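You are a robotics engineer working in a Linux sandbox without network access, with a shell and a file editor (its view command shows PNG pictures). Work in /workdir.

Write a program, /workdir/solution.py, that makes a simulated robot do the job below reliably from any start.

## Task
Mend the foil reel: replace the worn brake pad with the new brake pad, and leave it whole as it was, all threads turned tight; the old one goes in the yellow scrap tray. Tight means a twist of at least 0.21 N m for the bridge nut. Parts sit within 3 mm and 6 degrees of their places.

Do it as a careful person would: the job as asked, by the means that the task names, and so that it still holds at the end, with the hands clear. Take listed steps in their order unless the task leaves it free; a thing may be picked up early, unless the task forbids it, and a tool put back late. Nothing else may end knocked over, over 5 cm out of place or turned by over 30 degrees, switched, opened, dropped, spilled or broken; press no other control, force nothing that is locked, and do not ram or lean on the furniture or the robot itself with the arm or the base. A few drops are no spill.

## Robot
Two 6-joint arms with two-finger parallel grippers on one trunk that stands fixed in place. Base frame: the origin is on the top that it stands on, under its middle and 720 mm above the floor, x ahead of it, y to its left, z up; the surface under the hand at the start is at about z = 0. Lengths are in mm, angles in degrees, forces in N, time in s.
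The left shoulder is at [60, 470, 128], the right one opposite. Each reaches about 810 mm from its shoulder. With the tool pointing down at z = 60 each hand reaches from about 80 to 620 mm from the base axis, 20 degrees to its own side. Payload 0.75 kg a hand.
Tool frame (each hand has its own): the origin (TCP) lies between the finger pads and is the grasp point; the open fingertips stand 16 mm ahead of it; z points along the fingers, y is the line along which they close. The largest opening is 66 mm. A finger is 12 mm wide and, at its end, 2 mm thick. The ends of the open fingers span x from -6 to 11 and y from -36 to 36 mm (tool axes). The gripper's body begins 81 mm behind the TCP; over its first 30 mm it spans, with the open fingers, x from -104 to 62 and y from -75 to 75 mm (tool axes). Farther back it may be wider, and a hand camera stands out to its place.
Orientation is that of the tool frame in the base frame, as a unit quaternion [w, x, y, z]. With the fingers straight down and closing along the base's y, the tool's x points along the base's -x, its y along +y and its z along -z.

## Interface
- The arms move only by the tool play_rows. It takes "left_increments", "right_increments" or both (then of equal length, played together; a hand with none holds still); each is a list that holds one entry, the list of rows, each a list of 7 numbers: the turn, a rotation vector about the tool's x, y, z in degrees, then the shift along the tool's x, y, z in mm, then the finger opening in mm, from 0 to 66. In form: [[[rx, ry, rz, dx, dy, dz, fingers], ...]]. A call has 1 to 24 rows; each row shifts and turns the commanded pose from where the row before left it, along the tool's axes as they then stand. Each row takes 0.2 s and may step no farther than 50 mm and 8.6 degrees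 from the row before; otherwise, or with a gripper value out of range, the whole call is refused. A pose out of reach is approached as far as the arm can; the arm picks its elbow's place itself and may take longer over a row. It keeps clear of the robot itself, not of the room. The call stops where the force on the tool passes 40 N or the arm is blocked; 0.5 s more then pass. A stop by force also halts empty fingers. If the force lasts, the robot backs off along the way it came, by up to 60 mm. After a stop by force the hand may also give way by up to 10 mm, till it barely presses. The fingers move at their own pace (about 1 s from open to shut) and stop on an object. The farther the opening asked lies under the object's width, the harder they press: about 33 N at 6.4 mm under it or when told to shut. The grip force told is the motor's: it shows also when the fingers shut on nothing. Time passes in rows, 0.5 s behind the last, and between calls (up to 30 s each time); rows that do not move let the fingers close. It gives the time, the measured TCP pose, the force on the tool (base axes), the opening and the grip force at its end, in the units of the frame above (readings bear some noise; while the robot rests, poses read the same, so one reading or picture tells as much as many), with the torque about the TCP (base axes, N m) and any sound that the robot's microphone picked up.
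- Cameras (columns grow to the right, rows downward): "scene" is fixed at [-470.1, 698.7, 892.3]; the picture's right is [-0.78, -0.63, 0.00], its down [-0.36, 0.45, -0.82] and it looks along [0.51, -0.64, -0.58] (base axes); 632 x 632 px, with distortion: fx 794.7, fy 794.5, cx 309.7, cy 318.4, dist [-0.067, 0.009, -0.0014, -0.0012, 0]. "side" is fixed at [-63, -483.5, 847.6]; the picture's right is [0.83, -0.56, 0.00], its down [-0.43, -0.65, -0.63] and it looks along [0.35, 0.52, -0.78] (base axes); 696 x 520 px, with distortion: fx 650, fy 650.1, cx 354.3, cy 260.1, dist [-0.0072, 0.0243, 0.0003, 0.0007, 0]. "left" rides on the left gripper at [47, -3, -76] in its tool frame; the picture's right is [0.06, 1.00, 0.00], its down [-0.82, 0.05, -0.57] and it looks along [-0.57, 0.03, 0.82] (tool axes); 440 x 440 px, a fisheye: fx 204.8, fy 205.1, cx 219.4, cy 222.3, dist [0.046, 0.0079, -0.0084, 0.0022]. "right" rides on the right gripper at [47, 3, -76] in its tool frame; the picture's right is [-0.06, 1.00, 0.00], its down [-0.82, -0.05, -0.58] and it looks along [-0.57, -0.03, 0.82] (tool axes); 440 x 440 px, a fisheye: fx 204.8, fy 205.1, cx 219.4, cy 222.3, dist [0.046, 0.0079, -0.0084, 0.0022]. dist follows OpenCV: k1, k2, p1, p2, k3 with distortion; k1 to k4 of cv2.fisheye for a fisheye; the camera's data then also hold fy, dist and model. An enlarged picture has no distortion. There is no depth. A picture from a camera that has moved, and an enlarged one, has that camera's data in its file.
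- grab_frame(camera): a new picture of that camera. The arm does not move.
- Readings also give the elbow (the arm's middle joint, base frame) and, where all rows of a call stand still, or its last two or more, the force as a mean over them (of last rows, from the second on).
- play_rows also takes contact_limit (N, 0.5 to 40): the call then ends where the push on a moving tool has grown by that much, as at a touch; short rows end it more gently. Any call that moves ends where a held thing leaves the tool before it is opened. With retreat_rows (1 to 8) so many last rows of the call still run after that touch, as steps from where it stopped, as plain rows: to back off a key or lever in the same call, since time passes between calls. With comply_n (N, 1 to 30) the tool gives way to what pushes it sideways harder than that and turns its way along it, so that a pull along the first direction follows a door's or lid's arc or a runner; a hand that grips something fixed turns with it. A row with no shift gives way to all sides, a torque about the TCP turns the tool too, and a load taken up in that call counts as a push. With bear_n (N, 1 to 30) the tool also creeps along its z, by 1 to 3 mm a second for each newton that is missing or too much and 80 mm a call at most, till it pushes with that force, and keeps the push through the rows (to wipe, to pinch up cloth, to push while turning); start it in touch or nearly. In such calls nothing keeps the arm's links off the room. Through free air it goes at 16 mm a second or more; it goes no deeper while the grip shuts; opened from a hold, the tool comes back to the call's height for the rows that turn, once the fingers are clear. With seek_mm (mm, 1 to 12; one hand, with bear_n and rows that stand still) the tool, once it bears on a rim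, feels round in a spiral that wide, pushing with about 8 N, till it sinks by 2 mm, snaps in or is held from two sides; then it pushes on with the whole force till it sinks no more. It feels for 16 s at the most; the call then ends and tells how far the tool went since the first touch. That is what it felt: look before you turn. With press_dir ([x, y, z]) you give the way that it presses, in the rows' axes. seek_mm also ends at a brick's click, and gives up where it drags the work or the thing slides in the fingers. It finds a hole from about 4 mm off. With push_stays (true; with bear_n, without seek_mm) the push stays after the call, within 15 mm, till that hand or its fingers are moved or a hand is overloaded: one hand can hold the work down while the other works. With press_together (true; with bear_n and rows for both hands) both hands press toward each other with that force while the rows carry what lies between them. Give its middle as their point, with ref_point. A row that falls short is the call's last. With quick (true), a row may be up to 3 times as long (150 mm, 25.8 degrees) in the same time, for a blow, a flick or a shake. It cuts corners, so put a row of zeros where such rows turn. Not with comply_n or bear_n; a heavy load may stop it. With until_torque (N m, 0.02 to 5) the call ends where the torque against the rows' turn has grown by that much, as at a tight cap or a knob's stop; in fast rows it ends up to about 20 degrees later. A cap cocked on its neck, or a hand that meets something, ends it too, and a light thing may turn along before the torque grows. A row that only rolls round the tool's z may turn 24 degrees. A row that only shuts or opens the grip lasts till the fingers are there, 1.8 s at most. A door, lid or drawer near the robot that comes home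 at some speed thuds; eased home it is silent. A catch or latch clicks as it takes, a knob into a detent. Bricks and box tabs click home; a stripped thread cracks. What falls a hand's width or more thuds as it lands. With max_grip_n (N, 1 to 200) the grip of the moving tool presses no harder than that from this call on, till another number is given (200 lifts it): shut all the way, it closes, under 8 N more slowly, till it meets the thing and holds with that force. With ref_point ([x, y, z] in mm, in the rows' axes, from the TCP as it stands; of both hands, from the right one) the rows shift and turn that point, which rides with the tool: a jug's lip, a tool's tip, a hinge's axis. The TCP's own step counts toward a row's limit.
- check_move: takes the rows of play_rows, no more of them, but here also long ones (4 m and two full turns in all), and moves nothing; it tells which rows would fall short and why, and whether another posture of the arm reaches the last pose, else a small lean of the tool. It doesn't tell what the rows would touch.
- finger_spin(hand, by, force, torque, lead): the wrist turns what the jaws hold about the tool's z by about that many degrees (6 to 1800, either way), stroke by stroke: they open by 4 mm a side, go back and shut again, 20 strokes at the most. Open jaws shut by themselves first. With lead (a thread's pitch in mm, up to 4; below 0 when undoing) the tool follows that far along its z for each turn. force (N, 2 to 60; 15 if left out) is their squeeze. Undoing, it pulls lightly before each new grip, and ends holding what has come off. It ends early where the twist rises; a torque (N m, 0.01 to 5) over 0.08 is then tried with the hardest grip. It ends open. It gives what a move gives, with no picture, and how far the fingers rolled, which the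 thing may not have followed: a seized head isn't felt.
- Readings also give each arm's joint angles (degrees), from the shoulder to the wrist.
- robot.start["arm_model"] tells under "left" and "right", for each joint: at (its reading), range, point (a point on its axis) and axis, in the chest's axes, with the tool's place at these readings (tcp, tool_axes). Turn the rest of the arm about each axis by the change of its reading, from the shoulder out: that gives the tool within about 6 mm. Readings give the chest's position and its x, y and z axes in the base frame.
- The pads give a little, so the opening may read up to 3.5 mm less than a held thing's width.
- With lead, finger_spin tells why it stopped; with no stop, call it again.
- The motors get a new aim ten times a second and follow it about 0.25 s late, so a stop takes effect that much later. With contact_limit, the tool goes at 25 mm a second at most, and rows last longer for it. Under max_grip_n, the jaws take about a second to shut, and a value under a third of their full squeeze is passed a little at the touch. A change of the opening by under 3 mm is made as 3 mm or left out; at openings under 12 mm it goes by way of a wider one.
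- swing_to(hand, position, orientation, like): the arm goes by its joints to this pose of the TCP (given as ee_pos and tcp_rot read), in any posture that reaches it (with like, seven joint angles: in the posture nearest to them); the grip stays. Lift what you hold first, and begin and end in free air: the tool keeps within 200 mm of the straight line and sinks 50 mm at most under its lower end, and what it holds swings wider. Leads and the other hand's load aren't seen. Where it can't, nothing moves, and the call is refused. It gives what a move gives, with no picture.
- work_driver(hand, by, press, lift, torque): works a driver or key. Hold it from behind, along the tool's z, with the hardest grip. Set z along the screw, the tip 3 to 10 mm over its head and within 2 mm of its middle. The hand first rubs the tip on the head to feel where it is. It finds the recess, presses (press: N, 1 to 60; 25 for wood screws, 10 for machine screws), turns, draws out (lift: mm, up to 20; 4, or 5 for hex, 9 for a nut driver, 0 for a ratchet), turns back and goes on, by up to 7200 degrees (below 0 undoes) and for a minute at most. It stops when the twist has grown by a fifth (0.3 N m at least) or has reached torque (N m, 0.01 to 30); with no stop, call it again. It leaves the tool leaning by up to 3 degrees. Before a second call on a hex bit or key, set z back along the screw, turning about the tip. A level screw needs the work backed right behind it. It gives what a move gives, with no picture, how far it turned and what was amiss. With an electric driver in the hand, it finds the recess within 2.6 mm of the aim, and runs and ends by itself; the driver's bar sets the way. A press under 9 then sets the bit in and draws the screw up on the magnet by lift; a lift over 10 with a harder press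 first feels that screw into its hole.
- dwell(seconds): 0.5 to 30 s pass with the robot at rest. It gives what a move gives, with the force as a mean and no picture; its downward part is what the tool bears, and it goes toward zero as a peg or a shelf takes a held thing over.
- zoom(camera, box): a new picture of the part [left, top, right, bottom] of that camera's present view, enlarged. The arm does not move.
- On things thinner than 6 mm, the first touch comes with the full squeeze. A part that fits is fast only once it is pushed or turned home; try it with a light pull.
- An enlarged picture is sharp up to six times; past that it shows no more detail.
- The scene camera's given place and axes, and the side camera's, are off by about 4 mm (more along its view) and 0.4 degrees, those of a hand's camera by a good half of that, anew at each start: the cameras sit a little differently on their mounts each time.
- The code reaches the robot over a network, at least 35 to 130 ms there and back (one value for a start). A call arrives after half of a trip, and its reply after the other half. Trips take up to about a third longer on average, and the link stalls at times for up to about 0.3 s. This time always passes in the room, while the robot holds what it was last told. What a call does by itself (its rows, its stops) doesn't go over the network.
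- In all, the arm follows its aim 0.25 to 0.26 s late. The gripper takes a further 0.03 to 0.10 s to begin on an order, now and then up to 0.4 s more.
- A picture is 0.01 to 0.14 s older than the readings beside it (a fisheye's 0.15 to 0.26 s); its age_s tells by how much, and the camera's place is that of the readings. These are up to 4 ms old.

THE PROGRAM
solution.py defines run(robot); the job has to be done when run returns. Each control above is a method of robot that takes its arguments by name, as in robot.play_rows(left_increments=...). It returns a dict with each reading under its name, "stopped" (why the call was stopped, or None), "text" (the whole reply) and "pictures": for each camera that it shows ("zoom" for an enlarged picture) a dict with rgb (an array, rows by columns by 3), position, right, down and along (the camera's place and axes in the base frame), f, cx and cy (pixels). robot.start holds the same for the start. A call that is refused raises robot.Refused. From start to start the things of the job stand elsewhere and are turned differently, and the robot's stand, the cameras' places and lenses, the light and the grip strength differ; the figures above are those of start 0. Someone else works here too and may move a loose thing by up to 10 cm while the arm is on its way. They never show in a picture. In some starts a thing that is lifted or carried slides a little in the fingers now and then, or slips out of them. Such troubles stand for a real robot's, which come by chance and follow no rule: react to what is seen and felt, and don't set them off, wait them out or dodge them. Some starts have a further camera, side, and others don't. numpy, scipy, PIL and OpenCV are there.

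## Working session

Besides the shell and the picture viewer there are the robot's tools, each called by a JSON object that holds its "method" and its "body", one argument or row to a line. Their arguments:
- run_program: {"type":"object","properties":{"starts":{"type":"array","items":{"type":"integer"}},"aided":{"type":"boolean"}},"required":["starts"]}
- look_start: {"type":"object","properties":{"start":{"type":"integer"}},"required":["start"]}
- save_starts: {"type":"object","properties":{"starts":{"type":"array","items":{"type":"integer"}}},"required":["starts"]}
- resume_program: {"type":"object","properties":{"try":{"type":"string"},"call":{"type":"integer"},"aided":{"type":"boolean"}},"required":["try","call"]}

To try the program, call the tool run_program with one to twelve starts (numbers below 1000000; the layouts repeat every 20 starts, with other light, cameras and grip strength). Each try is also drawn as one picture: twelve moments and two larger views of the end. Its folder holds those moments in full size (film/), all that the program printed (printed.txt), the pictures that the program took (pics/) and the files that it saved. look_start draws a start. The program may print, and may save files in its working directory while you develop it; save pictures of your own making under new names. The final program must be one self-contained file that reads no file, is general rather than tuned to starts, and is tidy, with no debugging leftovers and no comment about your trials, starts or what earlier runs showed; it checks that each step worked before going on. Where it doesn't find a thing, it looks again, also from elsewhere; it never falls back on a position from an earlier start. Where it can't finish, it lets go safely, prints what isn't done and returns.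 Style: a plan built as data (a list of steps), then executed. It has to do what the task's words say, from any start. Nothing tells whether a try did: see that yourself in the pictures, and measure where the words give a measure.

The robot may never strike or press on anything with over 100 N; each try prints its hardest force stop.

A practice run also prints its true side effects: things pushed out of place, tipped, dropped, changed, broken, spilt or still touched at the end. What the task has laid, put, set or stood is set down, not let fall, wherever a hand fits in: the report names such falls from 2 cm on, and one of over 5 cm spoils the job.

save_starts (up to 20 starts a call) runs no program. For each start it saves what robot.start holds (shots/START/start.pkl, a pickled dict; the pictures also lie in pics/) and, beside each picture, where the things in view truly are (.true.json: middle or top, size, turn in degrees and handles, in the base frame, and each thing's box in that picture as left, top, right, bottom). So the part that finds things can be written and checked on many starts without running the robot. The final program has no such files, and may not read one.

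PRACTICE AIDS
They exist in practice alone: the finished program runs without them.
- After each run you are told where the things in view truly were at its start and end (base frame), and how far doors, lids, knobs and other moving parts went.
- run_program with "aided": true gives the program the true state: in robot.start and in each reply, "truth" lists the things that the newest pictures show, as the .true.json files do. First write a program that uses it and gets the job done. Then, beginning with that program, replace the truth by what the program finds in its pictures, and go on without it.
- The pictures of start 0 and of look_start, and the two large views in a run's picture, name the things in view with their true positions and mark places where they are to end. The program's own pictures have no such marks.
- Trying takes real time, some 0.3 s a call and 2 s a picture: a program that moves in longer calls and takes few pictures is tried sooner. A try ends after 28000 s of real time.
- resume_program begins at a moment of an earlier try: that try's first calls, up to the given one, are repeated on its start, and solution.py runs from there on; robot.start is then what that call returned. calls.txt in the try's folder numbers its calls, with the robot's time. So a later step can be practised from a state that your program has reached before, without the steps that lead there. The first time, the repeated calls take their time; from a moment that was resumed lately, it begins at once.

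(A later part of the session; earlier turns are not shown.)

```bash
cd /workdir; cat dev/src/a_geo.py dev/src/b_see.py
```

```text
"""Mend the foil reel: take it apart, change the brake pad, put it together and tighten the bridge nuts.

Things are found by fitting their edges to the pictures. The arms' readings are some millimetres and degrees
off, so each arm learns its errors from how the reel's fixed stand looks to its hand camera. Grips, resting
places and ways are planned from what has been seen. The steps are listed in PLAN, at the end of the file.
"""
import collections
import functools
import itertools
import time

import cv2
import numpy as np
from scipy.spatial import ConvexHull
from scipy.spatial.transform import Rotation


class Trouble(Exception):
    """A step did not work out."""


# ---------------------------------------------------------------- geometry (mm, degrees)

def rot(v):
    return cv2.Rodrigues(np.radians(np.asarray(v, float)))[0]


def rotvec(R):
    return Rotation.from_matrix(R).as_rotvec(degrees=True)


def frame(p=(0, 0, 0), turn=(0, 0, 0)):
    T = np.eye(4)
    T[:3, :3], T[:3, 3] = rot(turn), p
    return T


def twist(v):
    return frame(v[:3], v[3:])


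def untwist(T):
    return np.r_[T[:3, 3], rotvec(T[:3, :3])]


def inv(T):
    M = np.eye(4)
    M[:3, :3], M[:3, 3] = T[:3, :3].T, -T[:3, :3].T @ T[:3, 3]
    return M


def apply(T, P):
    return np.asarray(P, float) @ T[:3, :3].T + T[:3, 3]


def first(items):
    return items[0]


def unit(v):
    return v / (np.linalg.norm(v, axis=-1, keepdims=True) + 1e-12)


def gap(goal, T):
    """Shift and turn, in the outer axes, that lead from T to goal."""
    return np.r_[goal[:3, 3] - T[:3, 3], rotvec(goal[:3, :3] @ T[:3, :3].T)]


def shifted(T, shift, turn=(0, 0, 0)):
    M = T.copy()
    M[:3, :3] = rot(turn) @ T[:3, :3]
    M[:3, 3] += shift
    return M


def raised(T, dz):
    return shifted(T, (0, 0, dz))


def between(A, B, step, turn_step):
    """Poses along the straight way from A (left out) to B."""
    d = gap(B, A)
    n = int(max(1, np.ceil(np.linalg.norm(d[:3]) / step), np.ceil(np.linalg.norm(d[3:]) / turn_step)))
    return [shifted(A, d[:3] * k / n, d[3:] * k / n) for k in range(1, n + 1)]


def downward(p, yaw=0):
    """Tool pose with the fingers down, turned about the vertical."""
    return frame(p, (0, 0, yaw)) @ np.diag([-1., 1, -1, 1])


def upright(T, z):
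    return frame((*T[:2, 3], z), (0, 0, yaw_of(T)))


def spun(T, angle):
    return T @ frame(turn=(0, 0, angle))


def yaw_of(T):
    return np.degrees(np.arctan2(-T[0, 1], T[1, 1]))


def wrapped(angle):
    return (angle + 180) % 360 - 180


def tilt_of(T):
    return np.degrees(np.arccos(np.clip(T[2, 2], -1, 1)))


def spread(*sigmas):
    return np.diag(np.square(np.array(sigmas, float)))


def carry_over(T):
    """Matrix that takes a small twist in T's own axes to the same motion in the outer axes."""
    A = np.kron(np.eye(2), T[:3, :3])
    A[:3, 3:] = np.radians(np.cross(T[:3, 3], T[:3, :3].T).T)
    return A


def ring(x, y, r, z, n):
    a = (np.arange(n) + .5) * 2 * np.pi / n
    return np.c_[x + r * np.cos(a), y + r * np.sin(a), np.full(n, float(z))]


# A solid is a convex body, given by the rows (normal, offset) of its bounding planes.

def hull(P):
    return np.unique(ConvexHull(P).equations.round(6), axis=0)


def box(low, high):
    return np.vstack([np.c_[np.eye(3), -np.array(high, float)], np.c_[-np.eye(3), np.array(low, float)]])


def cylinder(x, y, r, z0, z1):
    n = ring(0, 0, 1, 0, 16)
    return np.vstack([np.c_[n, -r - n[:, 0] * x - n[:, 1] * y], [0, 0, 1, -z1], [0, 0, -1, z0]])


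def moved(solids, T):
    M = inv(T)
    return [E @ M for E in solids]


def hidden(eye, P, solids, shrink=.5):
    """Which of the points P lie behind a solid, seen from eye."""
    out = np.zeros(len(P), bool)
    for E in solids:
        a, b = E[:, :3] @ eye + E[:, 3] + shrink, (P - eye) @ E[:, :3].T
        t = -a / np.where(np.abs(b) < 1e-9, 1e-9, b)
        out |= np.where(b < 0, t, 0).max(1) < np.minimum(np.where(b >= 0, t, 1).min(1), 1)
    return out


def stacked(solids):
    """The solids' planes in one array, filled up with repeats."""
    return np.array([np.resize(E, (max(map(len, solids)), 4)) for E in solids], np.float32)


def clearance(balls, planes):
    """Least distance of the balls (x, y, z, radius) from the stacked solids; below zero inside."""
    flat = planes.reshape(-1, 4)
    d = (flat[:, :3] @ balls[:, :3].T.astype(np.float32) + flat[:, 3:]).reshape(*planes.shape[:2], -1)
    return (d.max(1).min(0) - balls[:, 3]).min()


def as_balls(P, radius=0.):
    return np.c_[P, np.full(len(P), radius)]


def placed(balls, T):
    return np.c_[apply(T, balls[:, :3]), balls[:, 3]]


def mirrored(P):
    return np.vstack([P, np.array(P) * [1, -1, 1]]).astype(float)


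def corners(low, high):
    return np.array(list(itertools.product(*zip(low, high))), float)


# ---------------------------------------------------------------- pictures and edge fitting

# What a thing has more of than its surroundings, as weights on red, green and blue.
TONES = {'blue': (-.5, -.5, 1), 'unblue': (.5, .5, -1), 'red': (1, -1, 0), 'warm': (1, 0, -1),
         'green': (-.5, 1, -.5), 'yellow': (.5, .5, -1), 'light': (.33, .34, .33),
         'dark': (-.33, -.34, -.33), 'any': (0, 0, 0)}


FIXED_CAMERA, PLACED_CAMERA = spread(4, 4, 7, .4, .4, .4), spread(1.5, 1.5, 1.5, .25, .25, .25)


class View:
    """A picture with its lens and place, balanced so that grey things are grey."""

    def __init__(self, picture):
        self.f = np.array([picture['f'], picture.get('fy', picture['f'])])
        self.c = np.array([picture['cx'], picture['cy']])
        self.model, self.dist = picture.get('model'), picture.get('dist')
        axes = np.array([picture['right'], picture['down'], picture['along']]).T
        self.pose = frame(picture['position'], rotvec(axes))
        rgb = picture['rgb'].astype(np.float32)
        px = rgb[::3, ::3].reshape(-1, 3)
        px = px[(px.min(1) > 60) & (px.max(1) < 240)]
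        gain = np.ones(3)
        for tolerance in (.35, .15, .08):
            q = px * gain
            grey = q[np.ptp(q, axis=1) < tolerance * q.mean(1)]
            if len(grey) > 50:
                gain = gain / np.median(grey / grey.mean(1, keepdims=True), axis=0)
        self.rgb = (rgb * gain).astype(np.float32)
        self.blinds = self.own_blinds = []  # solids, in the camera's axes, that hide things: all, and the hand's own
        self.doubt = FIXED_CAMERA  # covariance of the pose, in the camera's axes

    def project(self, X):
        if self.model == 'fisheye':
            r = np.hypot(X[..., 0], X[..., 1]) + 1e-9
            t, k = np.arctan2(r, X[..., 2]), self.dist
            q = np.minimum(t, 1.5) ** 2
            xy = X[..., :2] * (t * (1 + q * (k[0] + q * (k[1] + q * (k[2] + q * k[3])))) / r)[..., None]
        else:
            xy = X[..., :2] / np.maximum(X[..., 2:], 1e-3)
            if self.model == 'radial':
                k1, k2, p1, p2, k3 = self.dist
                x, y = xy[..., 0], xy[..., 1]
                q = np.minimum(x * x + y * y, 1)
                g = 1 + q * (k1 + q * (k2 + q * k3))
                xy = np.stack([x * g + 2 * p1 * x * y + p2 * (q + 2 * x * x),
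                               y * g + p1 * (q + 2 * y * y) + 2 * p2 * x * y], -1)
        return xy * self.f + self.c

    def pixels(self, P):
        return self.project(apply(inv(self.pose), P))

    def inside(self, uv, margin=3):
        h, w = self.rgb.shape[:2]
        ok = (uv > margin).all(-1) & (uv < np.array([w, h]) - 1 - margin).all(-1)
        if self.model == 'fisheye':
            ok &= np.linalg.norm(uv - self.c, axis=-1) < 1.17 * self.f[0] - margin
        return ok

    def doubt_at(self, place):
        """The covariance that the camera's own gives to a thing seen at place, in the thing's axes."""
        A = carry_over(inv(place) @ self.pose)
        return A @ self.doubt @ A.T

    def open_field(self):
        """For each fourth pixel, whether it is in the picture and not behind a blind."""
        h, w = self.rgb.shape[:2]
        field = self.inside(np.stack(np.meshgrid(np.arange(0, w, 4), np.arange(0, h, 4)), -1) + 2).astype(np.uint8)
        if self.blinds:
            slopes = np.tan(np.linspace(-1.25, 1.25, 140))
            rays = 500 * unit(np.stack(np.meshgrid(slopes, slopes, [1.]), -1).reshape(-1, 3))
            for u, v in self.project(rays[hidden(np.zeros(3), rays, self.blinds, -1)]) // 4:
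                cv2.circle(field, (int(u), int(v)), 1, 0, -1)
        return field.astype(bool)

    def sample(self, uv):
        u = uv.astype(np.float32)
        return cv2.remap(self.rgb, u[..., 0], u[..., 1], cv2.INTER_LINEAR, borderMode=cv2.BORDER_REPLICATE)


class Shape:
    """The edges by which a thing is known, the solids it is made of, and balls that fill its slender parts."""

    def __init__(self):
        self.marks, self.walls, self.solids, self.balls = [], [], [], []

    def add(self, P, along, inward, tone):
        self.marks.append(np.hstack([P] + [np.broadcast_to(v, P.shape) for v in (along, inward, TONES[tone])]))
        return self

    def rim(self, r, z, tone, hole=False, at=(0, 0)):
        P = ring(*at, r, z, int(10 + 2 * r))
        out = unit(P - [*at, z])
        return self.add(P, np.cross([0, 0, 1], out), out if hole else -out, tone)

    def line(self, a, b, inward, tone, step=3):
        a, b = np.array(a, float), np.array(b, float)
        n = max(2, int(np.linalg.norm(b - a) / step))
        return self.add(a + np.outer((np.arange(n) + .5) / n, b - a), unit(b - a), np.array(inward, float), tone)

    def rectangle(self, x0, x1, y, z, tone, step=3, corner=2):
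        C = np.array([(x0, -y, z), (x1, -y, z), (x1, y, z), (x0, y, z)], float)
        for a, b in zip(C, np.roll(C, -1, 0)):
            t = unit(b - a)
            self.line(a + corner * t, b - corner * t, np.cross([0, 0, 1], t), tone, step)
        return self

    def drum(self, r, z0, z1, tone=None, at=(0, 0)):
        self.solids.append(cylinder(*at, r, z0, z1))
        self.balls.append(as_balls(ring(*at, r, z1, int(5 + r / 2))))
        self.balls += [[*at, z, r] for z in np.arange(z1 - r, z0, -max(r, 6))[:-1]]
        if tone:
            self.walls.append((np.array(at), r, z0, z1, tone))
        return self

    def block(self, x, y, z0, z1):
        self.solids.append(box((-x, -y, z0), (x, y, z1)))
        self.balls.append(as_balls(np.vstack(Shape().rectangle(-x, x, y, z1, 'any', 10, -4).marks)[:, :3]))
        return self

    def join(self, other, T):
        self.solids += moved(other.solids, T)
        return self

    def size(self):
        return sum(map(len, self.marks))

    def edges(self, eye):
        """All edge points, with the outlines that the round walls show toward eye."""
        outline = Shape()
        for at, r, z0, z1, tone in self.walls:
            d = eye[:2] - at
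            if np.linalg.norm(d) > 1.2 * r:
                for side in (-1, 1):
                    a = np.arctan2(d[1], d[0]) + side * np.arccos(r / np.linalg.norm(d))
                    n = np.array([np.cos(a), np.sin(a), 0])
                    outline.line(r * n + [*at, z0], r * n + [*at, z1], -n, tone)
        return np.vstack(self.marks + outline.marks)


def find_edges(view, shape, T, reach):
    """For each visible edge point of shape (at T in the camera's axes), the likeliest steps across it."""
    eye = inv(T)[:3, 3]
    E = shape.edges(eye)
    X = apply(T, E[:, :3])
    uv = view.project(X)
    ok = view.inside(uv) & (X[:, 2] > 5)
    ok[ok] = ~hidden(eye, E[ok, :3], shape.solids)
    ok[ok] = ~hidden(np.zeros(3), X[ok], view.blinds, -1)
    E, X, uv = E[ok], X[ok], uv[ok]
    if len(E) < 6:
        return None
    along = view.project(X + .1 * E[:, 3:6] @ T[:3, :3].T) - uv
    weight, along = np.clip(15 * np.linalg.norm(along, axis=1), .3, 1), unit(along)
    normal = np.c_[-along[:, 1], along[:, 0]]
    inward = view.project(X + .1 * E[:, 6:9] @ T[:3, :3].T) - uv
    normal *= np.sign(np.sum(normal * inward, 1) + 1e-9)[:, None]
    k = np.arange(-reach - 1.5, reach + 1.6, .5)
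    at = uv[:, None] + k[None, :, None] * normal[:, None]
    profile = sum(view.sample(at + j * along[:, None]) for j in (-1, 0, 1)) / 3
    change, level = profile[:, 4:] - profile[:, :-4], (profile[:, 4:] + profile[:, :-4]).mean(2) / 2 + 25
    step = np.einsum('nkc,nc->nk', change, E[:, 9:])
    free = ~E[:, 9:].any(1)
    step[free] = np.linalg.norm(change[free], axis=2) * .58
    step *= view.inside(at[:, 2:-2], 1)
    a, b, c = step[:, :-2], step[:, 1:-1], step[:, 2:]
    contrast = np.maximum(b, 0) / level[:, 1:-1]
    strength = ((b > a) & (b >= c)) * contrast ** 2 / (contrast ** 2 + .12 ** 2)
    offset = k[3:-3] + .25 * (a - c) / np.minimum(a - 2 * b + c, -1e-6)
    best = np.argsort(-strength, axis=1)[:, :5]
    strength = np.take_along_axis(strength, best, 1)
    return E[:, :3], uv, normal, weight, strength, np.take_along_axis(offset, best, 1) * (strength > 0)


WIDE, NEAR, FINE = ((30, 16), (16, 7), (7, 2.5), (3, .9)), ((12, 5), (5, 2), (3, .9)), ((5, 2), (3, .9))


class Fit:
    """The pose that lays a shape's edges best on a picture, from a guess and its covariance."""

    def __init__(self, view, shape, guess, doubt, passes=NEAR):
        start = T = inv(view.pose) @ guess
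        prior = np.linalg.inv(doubt)
        self.pose, self.knowledge, self.support, self.count = guess, np.zeros((6, 6)), 0., 0
        for reach, width in passes:
            found = find_edges(view, shape, T, reach)
            if found is None:
                return
            P, uv0, normal, weight, strength, offset = found
            for sigma in np.geomspace(width, max(.6, width / 3), 6):
                X = apply(T, P)
                uv = view.project(X)
                G = np.stack([np.sum((view.project(X + .01 * a) - uv) * normal, 1) * 100 for a in T[:3, :3].T], 1)
                J = np.c_[G, np.radians(np.cross(P, G))]
                miss = offset - np.sum((uv - uv0) * normal, 1)[:, None]
                match = strength * np.exp(-.5 * (miss / sigma) ** 2)
                match /= match.sum(1, keepdims=True) + .15
                w = weight / (3 * sigma ** 2)
                H = (J.T * (match.sum(1) * w)) @ J
                pull = J.T @ ((match * miss).sum(1) * w) - prior @ untwist(inv(start) @ T)
                T = T @ twist(np.linalg.solve(H + prior, pull))
        self.pose, self.knowledge, self.count = view.pose @ T, H, len(P)
        self.support = np.average(match.sum(1), weights=weight)
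        self.points, self.matches = P, match.sum(1)  #D


def outline_score(view, outline, places, step):
    """For each place (x, y, z, yaw), how plainly the outline shows there, and how much of it is in view."""
    E = np.vstack(outline.marks)
    E = E[np.linspace(0, len(E) - 1, 44).astype(int)]
    P = np.vstack([E[:, :3] + .8 * step * E[:, 6:9], E[:, :3] - .8 * step * E[:, 6:9]])
    field, to_camera = view.open_field(), inv(view.pose)
    score, share = np.zeros(len(places)), np.zeros(len(places))
    alike = [np.flatnonzero(places[:, 3] == yaw) for yaw in np.unique(places[:, 3])]
    for chosen in [batch for group in alike for batch in np.array_split(group, 1 + len(group) // 5000)]:
        turned = P @ rot((0, 0, places[chosen[0], 3])).T
        X = (places[chosen, :3] @ to_camera[:3, :3].T)[:, None] + apply(to_camera, turned)
        uv = view.project(X.astype(np.float32))
        cell = np.clip(uv // 4, 0, np.array(field.shape[::-1]) - 1).astype(int)
        seen = np.logical_and(*np.split(field[cell[..., 1], cell[..., 0]] & (X[..., 2] > 5), 2, 1))
        inner, outer = np.split(view.sample(uv), 2, 1)
        change = np.where(E[:, 9:].any(1), np.einsum('nkc,kc->nk', inner - outer, E[:, 9:]),
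                          .58 * np.linalg.norm(inner - outer, axis=2))
        contrast = change / ((inner + outer).mean(2) / 2 + 25)
        score[chosen] = (seen * contrast / np.hypot(contrast, .2)).mean(1)
        share[chosen] = seen.mean(1)
    return score, share


def search(views, thing, spots, tries=6):
    """How well the likeliest pose of a thing at one of spots fits, and that pose."""
    if len(spots) == 0:
        return 0., None
    places = np.vstack([np.c_[spots, np.full(len(spots), yaw)] for yaw in thing.yaws])
    score, share = np.sum([outline_score(view, thing.outline, places, thing.step) for view in views], 0)
    score, found = score / (share + .4), []
    turn = np.ptp(thing.yaws) / max(1, len(thing.yaws) - 1) / 2 + .01
    for _ in range(tries):
        x, y, z, yaw = places[score.argmax()]
        near = np.hypot(*(places[:, :2] - (x, y)).T) < 2.5 * thing.step
        score[near & (np.abs(places[:, 3] - yaw) <= 4 * turn)] = -1
        doubt = spread(thing.step, thing.step, .3, .1, .1, turn)
        found.append(fit_lying(views, thing, frame((x, y, z), (0, 0, yaw)), doubt))
    return max(found, key=first)


def fit_lying(views, thing, place, doubt):
    """Fit a thing that lies near a place on the floor; gives how well it fits in its best views, and its pose."""
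    guess, A = place @ thing.lie, carry_over(inv(thing.lie))
    fits = [Fit(view, thing.shape, guess, A @ doubt @ A.T + view.doubt_at(guess), WIDE) for view in views]
    merit = np.array([fit.support * min(1, fit.count / thing.shape.size() / .5) for fit in fits])
    offsets = np.array([untwist(inv(place) @ fit.pose @ inv(thing.lie)) for fit in fits])
    middle = offsets[merit.argmax()]
    merit[np.linalg.norm(offsets[:, :2] - middle[:2], axis=1) > 15] = 0
    place = place @ twist(np.average(offsets, 0, merit ** 6 + 1e-12) * [1, 1, 0, 0, 0, 1])
    return np.sort(merit)[-thing.witnesses:].mean(), place @ thing.lie
```

```bash
cd /workdir; cat dev/src/c_models.py dev/src/d_arm.py
```

```text
# ---------------------------------------------------------------- the hand and the things

MOUNTS = {'left': twist([46.891, -2.791, -75.288, -28.084, -26.437, 83.679]),
          'right': twist([46.853, 2.216, -75.648, -26.884, -28.538, 90.251])}
FULL_OPEN = 66


def finger_edges(opening):
    shape = Shape()
    A, B, inner, outer = np.array([[8.6, .13, 16.55], [-1.4, -.08, 15.95], [-24.6, 6.5, -48.4], [15.1, 19.1, -19.4]])
    for side in (-1, 1):
        def on(p):
            return p * [1, side, 1] + [0, side * opening / 2, 0]
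        shape.line(on(.85 * A + .15 * B), on(.85 * B + .15 * A), (0, side, 0), 'dark', 1)
        shape.line(on(.97 * B + .03 * inner), on(inner), (0, side, 0), 'dark', 2)
        shape.line(on(.97 * A + .03 * outer + [0, .5, 0]), on(.8 * outer + .2 * A), (-1, 0, 0), 'dark', 2)
    return shape


BLADE = np.array([[8.6, 0, 16.5], [-1.4, 0, 16], [8.6, 1.5, 16.5], [-1.4, 1.5, 16], [-28, 7.5, -56], [-28, 27.5, -56],
                  [19, 6, -38], [19, 27.5, -38], [19, 7.5, -70], [19, 27.5, -70], [-20, 8, -70], [-20, 27.5, -70]])
KNUCKLE = np.array([[x, y, z] for y in (7, 27.5) for x, z in ((18, -36), (26, -42), (28, -50), (24, -57), (10, -50))])


FINGER = np.vstack([BLADE, KNUCKLE])
HAND_BODY = (corners((-14, -75, -83), (12, 75, -74)),                                                 # rail
             mirrored([(x, y, z) for x, y in ((-31, 20), (-21, 75), (20, 75), (37, 20)) for z in (-83.5, -104)]),
             np.vstack([apply(MOUNTS['left'], corners((-8, -8, -17), (8, 8, 0))) * [1, 0, 1] + [0, y, 0]
                        for y in (-11, 11)]),                                                          # camera
             mirrored([(x, 23, z) for x, z in ((-30, -106), (-104, -98), (-116, -122), (-78, -143), (-30, -138))]),
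             np.vstack([ring(0, 0, 40, z, 8) for z in (-104, -150, -190, -228)]))                      # wrist
FINGERTIP = 16
PADS = frame((0, 0, FINGERTIP - 3))  # where a held part pivots


def headroom(tool):
    """The height of the lowest point of the hand's body."""
    return apply(tool, np.vstack(HAND_BODY))[:, 2].min()


def tipped(hold, angle):
    """The hold on a part that has turned between the pads."""
    return PADS @ frame(turn=(0, angle, 0)) @ inv(PADS) @ hold


def fingers(opening, *pieces):
    return [P * [1, side, 1] + [0, side * opening / 2, 0] for side in (-1, 1) for P in pieces]


@functools.lru_cache(None)
def finger_solids(opening):
    return [hull(P) for P in fingers(opening, BLADE, KNUCKLE)] + [box((-25, -75, -100), (22, 75, -71))]


@functools.lru_cache(None)
def hand_shape(opening):
    shape, pieces = Shape(), fingers(opening, FINGER) + list(HAND_BODY)
    shape.balls, shape.solids = [as_balls(P) for P in pieces], [hull(P) for P in pieces]
    return shape


# The reel's frame stands on the table under the spindle, with y along the bridge.
STUD_Y, STUD_TOP, SPINDLE_TOP, NUT_HOME, NUT_LOOSE, THREAD_PITCH = 80, 135.5, 121, 122, 129.5, 1.25


def stand_shape():
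    """What stays of the reel when all loose parts are off: plate, label, bolts, rollers, posts, spindle."""
    shape = Shape().rectangle(-50.3, 50.3, 108.5, 7.5, 'blue').rectangle(-46.3, -32.7, 26.4, 8, 'light', 2.5, 1)
    for side in (-1, 1):
        for x in (-39.3, 39.3):
            shape.rim(5.4, 10, 'unblue', at=(x, side * 97.4))
        roller, post = (37.9, side * 66.1), (0, side * STUD_Y)
        shape.drum(6.8, 30, 83.6, 'light', roller).rim(6.8, 83.6, 'light', at=roller).drum(3, 83.6, 88, at=roller)
        shape.drum(7, 10, 112, 'any', post).drum(4, 112, STUD_TOP, at=post)
    return shape.block(50.3, 108.5, -1, 7.5).drum(23, 7, 18).drum(5, 18, 108).drum(3.7, 104, SPINDLE_TOP)


def whole_reel():
    shape = stand_shape()
    for side in (-1, 1):
        at = (0, side * STUD_Y)
        shape.drum(13.5, 122, 135, at=at).rim(13.5, 135, 'dark', at=at).rim(13.5, 122, 'dark', at=at)
    shape.rectangle(-15, 15, 95, 122, 'any', 4).rim(5.7, 122, 'light', True).block(15, 95, 112, 122)
    return shape.drum(27, 32, 82).drum(29, 27, 32).drum(29, 82, 86).rim(29.4, 85.2, 'red')


def leaflet_shape():
    shape, foot, top, half = Shape(), np.array([-96.5, 0, 2]), np.array([46, 0, 264]), np.array([0, 210, 0])
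    shape.line(foot - half, foot + half, unit(top - foot), 'light', 8)
    for side in (-1, 1):
        shape.line(foot + side * half, top + side * half, (0, -side, 0), 'light', 8)
    shape.line(top - half, top + half, unit(foot - top), 'light', 12)
    shape.balls.append(as_balls(np.vstack(shape.marks)[:, :3]))
    shape.solids.append(hull(mirrored([foot + half, top + half, (-96.5, 210, -1), (96.5, 210, -1)])))
    return shape


def tray_shape():
    shape = Shape().rectangle(-50, 50, 60, 28, 'yellow', 4, 9)
    shape.balls.append(as_balls(np.vstack(Shape().rectangle(-48, 48, 58, 26, 'any', 5).marks)[:, :3], 2))
    return shape


class Thing:
    """Something on the table. A search for it goes by its outline, in steps of the given length and over
    the given yaws, and counts so many views as witnesses. Its footprint is a rectangle (half) grown by radius."""

    def __init__(self, name, shape, outline, step, yaws=(0,), half=(0, 0), radius=0, margin=4, witnesses=2):
        self.name, self.shape, self.outline, self.step, self.yaws = name, shape, outline, step, np.array(yaws, float)
        self.half, self.radius, self.margin, self.witnesses = np.array(half), radius, margin, witnesses
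        self.pose = self.where = None  # where is 'reel', 'table', 'tray' or 'hand', or None while it is not known
        self.dropped = False
        self.lie, self.on_side = np.eye(4), None  # its pose over the floor; the thing that it looks like when toppled

    @property
    def toppled(self):
        return tilt_of(self.pose) > 60

    def distance(self, xy):
        local = (xy - self.pose[:2, 3]) @ self.pose[:2, :2]
        return np.linalg.norm(np.maximum(np.abs(local) - self.half, 0), axis=-1) - self.radius


def fixtures():
    reel = Thing('reel', whole_reel(), Shape().rectangle(-50, 50, 108, 7.5, 'blue'), 12, range(-90, 90, 10), (50, 108),
                 witnesses=1)
    leaflet = Thing('leaflet', leaflet_shape(), leaflet_shape(), 18, range(-64, 65, 8), (96, 210), margin=10)
    return reel, leaflet, Thing('scrap tray', tray_shape(), tray_shape(), 10, range(-90, 90, 15), (50, 60))


def cant_cost(cant):
    return abs(cant) + cant ** 2 / 2


class Lean(collections.namedtuple('Lean', 'pitch yaw cant offset', defaults=(0, 0, 0))):
    """How a hand stands to the part that it holds; offset is its distance from the middle, toward the wrist."""

    def effort(self):
        return abs(self.pitch) / 3 + cant_cost(self.cant) + (self.offset / 15) ** 2


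class Part(Thing):
    """A loose part of the reel, with its origin under its middle. seat is its place in the reel's frame, mouth the
    height of the tip that it slides onto, width what the fingers span, grip their tips' height over its bottom."""

    spins, resting_yaws, cants = sorted(range(-180, 180, 10), key=abs), (0,), (0,)
    leans = [Lean(0)] + [Lean(way * pitch) for pitch in (8, 14, 17, 21, 26, 32, 38, 45, 52) for way in (1, -1)]

    def __init__(self, name, shape, outline, radius, height, seat, width, grip, mouth=SPINDLE_TOP, spare=16):
        super().__init__(name, shape, outline, max(3, radius / 5), radius=radius)
        self.height, self.seat, self.width, self.grip, self.mouth = height, frame(seat), width, grip, mouth
        self.open = min(FULL_OPEN, width + spare)
        self.hold = None  # its pose in the frame of the tool that holds it

    def may_topple(self, tone):
        r, h = self.width / 2 - .5, self.height
        shape = Shape().drum(r - .1, 0, h, tone).rim(r, 0, tone).rim(r, h, tone)
        self.on_side = Thing(self.name, shape, Shape().rectangle(-h / 2, h / 2, r, r, tone, 2), 3, range(0, 180, 15))
        self.on_side.lie = frame((-h / 2, 0, r), (0, 90, 0))
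        return self

    def hold_for(self, lean):
        lowest = 5 * abs(np.sin(np.radians(lean.pitch))) + self.width / 2 * abs(np.sin(np.radians(lean.cant)))
        along = lean.offset - 3 * np.sign(lean.pitch) * self.toppled
        tips = rot((0, 0, lean.yaw)) @ [along, 0, self.grip + lowest]
        tool = downward(tips, lean.yaw) @ frame(turn=(lean.cant, 0, 0)) @ frame(turn=(0, lean.pitch, 0))
        return inv(tool @ frame((0 if isinstance(self, Nut) else -1.5, 0, -FINGERTIP)))

    def leans_at(self, start):
        return self.leans

    def landing(self, hold):
        """The hold to reckon with for setting it down: however it hangs, the hand must stay above the table."""
        holds = (tipped(hold, angle) for angle in sorted(range(-90, 91), key=abs))
        hold = next((hold for hold in holds if headroom(inv(hold)) > 18), hold)
        tips = apply(inv(hold), np.vstack(fingers(self.open, FINGER)))[:, 2].min()
        return hold @ frame((0, 0, min(0, tips)))


class Bar(Part):
    """Its holes have play enough for it to go on and off canted about its length, where no hand gets it level."""

    spins, resting_yaws, cants = (0,), range(-180, 180, 30), (0, 2, -2, 4, -4, 5.5, -5.5)

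    def __init__(self):
        outline = Shape().rectangle(-15, 15, 95, 10, 'any', 4)
        shape = Shape().rectangle(-15, 15, 95, 10, 'any', 4).block(15, 95, 0, 10).rim(5.7, 10, 'any', True)
        for side in (-1, 1):
            shape.rim(4.6, 10, 'any', True, (0, side * STUD_Y))
        super().__init__('bridge bar', shape, outline, radius=15, height=10,
                         seat=(0, 0, 112), width=30, grip=1.5, mouth=STUD_TOP, spare=20)
        self.half, self.step, self.yaws = np.array([0, 80]), 7, np.arange(-90., 90, 6)

    def leans_at(self, start):
        """Off its studs it comes only when it is held near its middle."""
        cants, offsets = (self.cants + (7, -7, 8.5, -8.5), (0, 15)) if start[2, 3] > 50 else ((0,), (0, 25, 38, 50))
        leans = itertools.product((0, 12, -12, 24, -24, 36, 42, 48), (90, -90), cants, offsets)
        return sorted((Lean(*lean) for lean in leans if lean[0] > 30 or not lean[3]), key=Lean.effort)


class Nut(Part):
    """Its seat rises and sinks with the turns that it is given."""

    def __init__(self, name, side):
        shape = Shape().drum(13.25, 0, 12.7).rim(13.35, 12.7, 'any').rim(13.35, 0, 'dark').rim(4.4, 12.7, 'any', True)
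        super().__init__(name, shape, Shape().rim(14, 6, 'dark'), radius=14, height=13,
                         seat=(0, side * STUD_Y, NUT_HOME), width=28, grip=5, mouth=STUD_TOP, spare=14)
        self.may_topple('dark')


def pad(name, tone):
    shape = Shape().drum(25, 0, 9).rim(25, 9, 'any').rim(25, 0, tone).rim(5.75, 9, 'any', True)
    return Part(name, shape, Shape().rim(25, 5, tone), radius=25, height=9, seat=(0, 0, 18), width=50, grip=2, spare=9)


def all_parts():
    hub = Shape().drum(29, 0, 5).drum(12, 5, 52).rim(29.1, 5, 'any').rim(12, 51.5, 'any').rim(5.6, 53, 'light', True)
    roll = Shape().drum(27, 0, 50).rim(27, 50, 'any').rim(27, 0, 'warm').rim(12.55, 50, 'light', True)
    flange = Shape().drum(29, 0, 4).drum(14, 4, 14).rim(29.1, 4, 'red').rim(13.9, 14, 'any').rim(5.6, 14, 'red', True)
    spring = Shape().drum(9.4, 0, 15).rim(9.4, 15, 'green').rim(9.4, 0, 'green').rim(5.5, 15, 'green', True)
    parts = [
        pad('worn pad', 'any'), pad('new pad', 'warm'), Bar(), Nut('left nut', 1), Nut('right nut', -1),
        Part('hub', hub, Shape().rim(29, 5, 'any'), radius=29, height=53, seat=(0, 0, 27), width=24, grip=30),
        Part('foil roll', roll, Shape().rim(27, 50, 'warm'), radius=27, height=50, seat=(0, 0, 32), width=54, grip=30,
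             mouth=80),
        Part('flange', flange, Shape().rim(29, 4, 'red'), radius=29, height=14, seat=(0, 0, 82), width=28, grip=6.5),
        Part('spring', spring, Shape().rim(9.5, 9, 'green'), radius=9.5, height=15, seat=(0, 0, 96), width=19,
             grip=4).may_topple('green'),
    ]
    return {part.name: part for part in parts}


# ---------------------------------------------------------------- an arm that learns its own errors

class Chain:
    """Kinematics of one arm by its joint readings."""

    def __init__(self, model, chest):
        self.used = [i for i, axis in enumerate(model['axis']) if np.linalg.norm(axis) > .5]
        self.q0 = np.array(model['at'])[self.used]
        self.limits = np.array(model['range'])[self.used]
        self.axes = unit(np.array(model['axis'])[self.used]) @ chest[:3, :3].T
        self.points = apply(chest, np.array(model['point'])[self.used])
        self.tool = chest @ frame(model['tcp'], rotvec(np.array(model['tool_axes']).T))
        self.shoulder, elbow, wrist = self.points[[1, 2, 4]]
        self.wrist = apply(inv(self.tool), wrist)
        self.span = np.linalg.norm(elbow - self.shoulder) + np.linalg.norm(wrist - elbow)

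    def forward(self, q):
        """The tool's pose, its Jacobian and a point on each joint's axis."""
        T, M, axes, points = np.eye(4), np.eye(4), np.empty((6, 3)), np.empty((6, 3))
        for j, (axis, point) in enumerate(zip(self.axes, self.points)):
            axes[j], points[j] = T[:3, :3] @ axis, T[:3, :3] @ point + T[:3, 3]
            M[:3, :3] = rot(axis * (q[j] - self.q0[j]))
            M[:3, 3] = point - M[:3, :3] @ point
            T = T @ M
        T = T @ self.tool
        return T, np.vstack([np.radians(np.cross(axes, T[:3, 3] - points)).T, axes.T]), points

    def inverse(self, goal, q):
        """Joint angles near q that give the pose, or None."""
        for _ in range(25):
            T, J, _ = self.forward(q)
            miss = gap(goal, T)
            if np.abs(miss).max() < .005:
                return q
            d = np.linalg.solve(J.T @ J + 1e-4 * np.eye(6), J.T @ miss)
            q = q + d * min(1, 25 / np.abs(d).max())
        return None


class Arm:
    """Poses are true ones. The errors of the readings are learnt from pictures of the reel:
    an offset for each joint, a misplaced foot, and a rest at the tool that fades as the arm moves on."""

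    SLACK = np.array([.27, .62, .35, .05, .08, .4])   # how far a joint's aim must lead before the joint follows
    TRIFLE = np.array([.07, .08, .15, 0, 0, .2])      # joint errors not worth turning back for
    SPARE = np.array([1, 3, 14, 5, 3, 5])             # what a plan leaves free before each joint's limit
    WAIST_STOP = 76.                                  # farther in, the arm meets the robot's body
    WRIST_STOP = 10.                                  # straighter, the wrist may flip over
    REST = spread(.6, .6, .6, .2, .2, .2)

    def __init__(self, robot, side):
        self.robot, self.side, self.sign = robot, side, 1 if side == 'left' else -1
        start = robot.start
        chest = frame(start['chest position'], rotvec(np.array(start['chest axes']).T))
        self.chain = Chain(start['arm_model'][side], chest)
        self.low, self.high = self.chain.limits[:, 0] + [3, 3, 12, 3, 3, 3], self.chain.limits[:, 1] - 3
        self.high[0], self.low[4] = self.WAIST_STOP, self.WRIST_STOP
        self.mount = MOUNTS[side]
        self.errors = np.zeros(18)
        self.doubt = spread(1.5, 1, 1.5, 3.5, 3.5, 3.5, 8, 8, 3, 1, .5, 1, .6, .6, .6, .2, .2, .2)
        self.grip, self.load, self.q = FULL_OPEN, None, None
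        self.read(start)
        self.aim, self.trail = self.q.copy(), np.zeros(6)
        self.home = self.joints_for(downward((240, self.sign * 390, 220), -30 * self.sign))

    # -- where the arm is

    def read(self, reply):
        self.reply = reply
        w, x, y, z = reply[self.side + '_tcp_rot']
        told = frame(reply[self.side + '_ee_pos'], Rotation.from_quat([x, y, z, w]).as_rotvec(degrees=True))
        self.opening = reply[self.side + '_opening']
        self.take_place(told, np.array(reply[self.side + '_joint angles'])[self.chain.used])

    def take_place(self, told, near):
        q = self.chain.inverse(told, near)
        q = near if q is None else q
        if self.q is not None:
            way = gap(told, self.chain.forward(self.q)[0])
            keep = np.exp(-np.linalg.norm(way[:3]) / 150 - np.linalg.norm(way[3:]) / 60)
            fade = np.r_[np.ones(12), np.full(6, keep)]
            self.errors, self.doubt = self.errors * fade, self.doubt * np.outer(fade, fade)
            self.doubt[12:, 12:] += (1 - keep ** 2) * self.REST
        self.q = q

    def pose_at(self, q):
        return twist(self.errors[6:12]) @ self.chain.forward(q + self.errors[:6])[0] @ twist(self.errors[12:])

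    @property
    def pose(self):
        return self.pose_at(self.q)

    @property
    def away(self):
        return np.abs(self.q - self.home).max() > 5

    def waist_for(self, goal):
        """The first joint's angle for a pose, and the wrist's distance from the shoulder."""
        out = apply(inv(twist(self.errors[6:12])) @ goal, self.chain.wrist) - self.chain.shoulder
        return np.degrees(np.arctan2(-self.sign * out[1], out[0])) - self.errors[0], np.linalg.norm(out)

    def may_reach(self, goal):
        waist, distance = self.waist_for(goal)
        return waist < self.WAIST_STOP and distance < self.chain.span - 4

    def joints_for(self, goal, near=None, spare=0):
        """The readings at which the tool truly stands at goal, or None if it can't."""
        waist = self.waist_for(goal)[0]
        seed = np.array([waist, 0, 80, 0, 100, waist + self.sign * yaw_of(goal)]) if near is None else near
        on_chain = inv(twist(self.errors[6:12])) @ goal @ inv(twist(self.errors[12:]))
        q = self.chain.inverse(on_chain, seed + self.errors[:6])
        if q is None:
            return None
        q = wrapped(q - self.errors[:6]) if near is None else q - self.errors[:6]
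        return q if self.leeway(q) > spare else None

    def leeway(self, q):
        """How far the joints are from their limits, in units of SPARE."""
        return (np.minimum(q - self.low, self.high - q) / self.SPARE).min()

    def forearm(self, q):
        elbow, wrist = apply(twist(self.errors[6:12]), self.chain.forward(q + self.errors[:6])[2][[2, 4]])
        return as_balls(np.linspace(elbow, wrist, 8), 38)

    def torque_about(self, point):
        """The torque on the tool about the vertical through point."""
        lever = (self.pose[:3, 3] - point) / 1000
        return self.reply[self.side + '_ft_torque'][2] + np.cross(lever, self.reply[self.side + '_force'])[2]

    # -- looking

    def look(self):
        time.sleep(.25)  # the picture is older than the readings
        view = View(self.robot.grab_frame(camera=self.side)['pictures'][self.side])
        self.take_place(view.pose @ inv(MOUNTS[self.side]), self.q)
        view.pose = self.pose @ self.mount
        view.blinds = view.own_blinds = moved(finger_solids(round(self.opening)), inv(self.mount))
        A = self.sensitivity(view.pose)
        view.doubt = A @ self.doubt @ A.T
        return view

    def find_mount(self):
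        """Find the camera's place on the hand from the fingers in its picture; tells whether they showed."""
        view = self.look()
        view.pose, view.blinds = MOUNTS[self.side], []
        to_tool = carry_over(view.pose)
        fit = Fit(view, finger_edges(self.opening), np.eye(4), to_tool @ spread(2.5, 2.5, 2.5, .2, .2, .2) @ to_tool.T,
                  ((16, 8), (8, 3), (3, .9)))
        log('mount', self.side, fit.support, untwist(fit.pose))  #D
        if fit.support > .5:
            self.mount = inv(fit.pose) @ view.pose
        return fit.support > .5

    def sensitivity(self, place):
        """How a thing that truly stands at place seems to move, in its own axes, with each error."""
        T, J, _ = self.chain.forward(self.q + self.errors[:6])
        about_tool = carry_over(frame(T[:3, 3])) @ J
        return -carry_over(inv(place)) @ np.hstack([about_tool, np.eye(6), carry_over(T)])

    def learn(self, view, shape, place):
        """Fit a shape whose place is known, and learn from where it seems to be; tells whether it showed."""
        A = self.sensitivity(place)
        on_camera = carry_over(inv(place) @ view.pose)
        doubt = A @ self.doubt @ A.T + on_camera @ spread(.15, .15, .25, .05, .05, .05) @ on_camera.T
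        if doubt[0, 0] + doubt[1, 1] > 6 ** 2:
            guesses = [shifted(place, (x, y, 0)) for x in (0, -20, 20) for y in (0, -20, 20)]
            fit = max((Fit(view, shape, guess, doubt, WIDE) for guess in guesses), key=lambda fit: fit.support)
        else:
            fit = Fit(view, shape, place, doubt, NEAR)
        note(view, fit, 'learn', self.side, untwist(inv(place) @ fit.pose))  #D
        if fit.support < .45 or fit.count < 30:
            return False
        gain = self.doubt @ A.T @ np.linalg.inv(doubt)
        self.errors = self.errors + gain @ untwist(inv(place) @ fit.pose)
        self.doubt = self.doubt - gain @ (doubt - np.linalg.inv(np.linalg.inv(doubt) + fit.knowledge)) @ gain.T
        view.pose, view.doubt = self.pose @ self.mount, PLACED_CAMERA
        return True

    def see_load(self, view):
        """Find anew how the held part sits between the fingers."""
        part = self.load
        if not self.holds(part):
            raise Trouble(f'the {part.name} has left the fingers')
        view.blinds, A = view.own_blinds, carry_over(inv(part.hold) @ PADS)
        doubt = A @ spread(2, .6, 2, .5, 2.5, .5) @ A.T
        fit = Fit(view, part.shape, self.pose @ part.hold, doubt, NEAR)
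        slid = max((Fit(view, part.shape, self.pose @ tipped(part.hold, angle), 9 * doubt, WIDE)
                    for angle in (0, -7, 7) if not angle or fit.support < .6), key=lambda fit: fit.support)
        fit = slid if slid.support > fit.support + .06 else fit
        note(view, fit, 'load', part.name, untwist(inv(part.hold) @ inv(self.pose) @ fit.pose), untwist(fit.pose), truly(part))  #D
        if fit.support > .4:
            part.hold = inv(self.pose) @ fit.pose

    # -- moving

    def rows_to(self, aims):
        rows, T = [], self.chain.forward(self.aim)[0]
        for aim in aims:
            for step in between(T, self.chain.forward(aim)[0], 45, 8):
                d = untwist(inv(T) @ step)
                rows.append([*map(float, d[3:]), *map(float, d[:3]), float(self.grip)])
                T = step
        return rows

    def play(self, rows, aim, free, **options):
        """Play rows that end at the joint aim; tells whether they ran through or were ended by until_torque.
        In free air, learn by how much the joints trail their aim."""
        for i in range(0, len(rows), 24):
            self.read(self.robot.play_rows(**{self.side + '_increments': [rows[i:i + 24]]}, **options))
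            stop = self.reply['stopped']
            if stop:
                self.aim = self.q
                if 'torque grew' in stop:
                    return False
                raise Trouble(f'the {self.side} arm was {stop.split(";")[0]}')
            if 'out of reach' in self.reply['text']:
                self.aim = self.q + self.trail
                raise Trouble(f'the {self.side} arm fell short')
        self.aim = aim
        if free:
            self.trail = np.clip(self.trail, aim - self.q - self.SLACK, aim - self.q + self.SLACK)
        return True

    def run_joints(self, path, free=True, **options):
        """Lead the joints through the angles in path, taking up their slack at each turning back."""
        aims, q = [], self.q
        slack = np.clip(self.aim - self.q - self.trail, -self.SLACK, self.SLACK)
        for goal in path:
            wanted = np.sign(goal - q) * self.SLACK
            goes = (np.abs(goal - q) > self.TRIFLE) | (np.abs(wanted - slack) < .15)
            q, slack = np.where(goes, goal, q), np.where(goes, wanted, slack)
            aims.append(np.minimum(q + self.trail + slack, [self.WAIST_STOP + .35] + 5 * [180]))
        return self.play(self.rows_to(aims), aims[-1], free, **options)

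    def move(self, *goals, step=12, **options):
        """Go along straight lines, by step in each row."""
        path, q, T = [], self.q, self.pose
        for goal in goals:
            for pose in between(T, goal, step, 7):
                q = self.joints_for(pose, q, -.6)
                if q is None:
                    raise Trouble(f'the {self.side} arm cannot reach {goal[:3, 3].round()}')
                path.append(q)
            T = goal
        return self.run_joints(path, **options)

    def swing(self, stations, step=30):
        """The joint angles, row by row, on straight lines in joint space through stations."""
        path = [stations[0]]
        for a, b in zip(stations, stations[1:]):
            speed = np.array([self.chain.forward(q)[1] @ (b - a) for q in (a, (a + b) / 2, b)])
            rows = np.linalg.norm(speed.reshape(3, 2, 3), axis=2) / [step, 7]
            path += list(np.linspace(a, b, int(np.ceil(rows.max())) + 1)[1:])
        return path

    def drawn_up(self, q, lift, fold=0):
        """q with the shoulder lifted and the elbow folded, the tool leaning as before where it can."""
        return np.clip(q + [0, -lift, fold, 0, lift - fold, 0], self.low, self.high)

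    def detours(self, goal):
        """Joint angles by way of which the arm might get to goal, the plainest first."""
        for lift in ((5, 0), (10, 0), (17, 0), (26, 0), (20, 25), (36, 0), (40, 40)):
            yield from (self.drawn_up(q, *lift) for q in (self.q, goal))
        yield self.drawn_up(self.home, 10)
        chance = np.random.default_rng(0)
        for _ in range(80):
            yield self.drawn_up(self.q + chance.random(6) * (goal - self.q), *chance.uniform((0, -20), (50, 45)))
            for q in (self.q, goal):
                yield self.drawn_up(q + chance.normal(0, (4, 0, 0, 5, 5, 15)), *chance.uniform((0, -5), (12, 12)))

    def settle(self, goal, tolerance, tries):
        """Nudge the tool till it rests at goal. What counts most is where its load then stands in plan."""
        hold, lever = (self.load.hold, self.load.half.max() + 10) if self.load else (np.eye(4), 40)
        weights = np.array([1, 1, .25 if self.load else .5, .6, .6, np.radians(lever)])
        for attempt in range(tries + 1):
            miss = gap(goal @ hold, self.pose @ hold) * weights
            size = max(np.linalg.norm(miss[:3]), np.linalg.norm(miss[3:]))
            trace(self, attempt, miss / weights, size)  #D
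            if size < tolerance + .03 * attempt or attempt == tries:
                return
            to_load = carry_over(frame(-self.pose[:3, :3] @ hold[:3, 3]))
            J = to_load @ self.chain.forward(self.q + self.errors[:6])[1] * weights[:, None]
            d = np.linalg.solve(J.T @ J + .05 * np.eye(6), J.T @ miss)
            taken_up = np.abs(np.sign(d) * self.SLACK - (self.aim - self.q - self.trail)) < .15
            J = J * ((np.abs(d) > self.TRIFLE) | taken_up)
            self.run_joints([self.q + .8 * np.linalg.solve(J.T @ J + .05 * np.eye(6), J.T @ miss)])

    def ease(self):
        """Stop pressing on what the tool has met."""
        self.run_joints([self.q], free=False)

    def roll(self, angle, rise, pace, **options):
        """Turn the last joint alone, anticlockwise as seen from above, while the hand rises."""
        n = int(abs(angle) / pace) + 1
        goal = self.chain.forward(self.aim)[0] @ frame((0, 0, -rise), (0, 0, -angle))
        aim = self.chain.inverse(goal, self.aim + [0, 0, 0, 0, 0, self.sign * angle])
        row = [0, 0, float(-angle / n), 0, 0, float(-rise / n), float(self.grip)]
        return self.play([row] * n, aim, False, **options)

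        if opening != self.grip:
            self.grip = opening
            self.play([[0, 0, 0, 0, 0, 0, float(opening)]], self.aim, False, max_grip_n=200)

    def holds(self, part):
        return self.grip < part.width and -4.5 < self.opening - part.width < 3

    def clamp(self, part):
        self.set_grip(max(part.width - 9, 12.5))
        log('clamp', part.name, self.opening, self.reply[self.side + '_gripper_force'])  #D
        if not self.holds(part):
            raise Trouble(f'the fingers do not hold the {part.name}')
```

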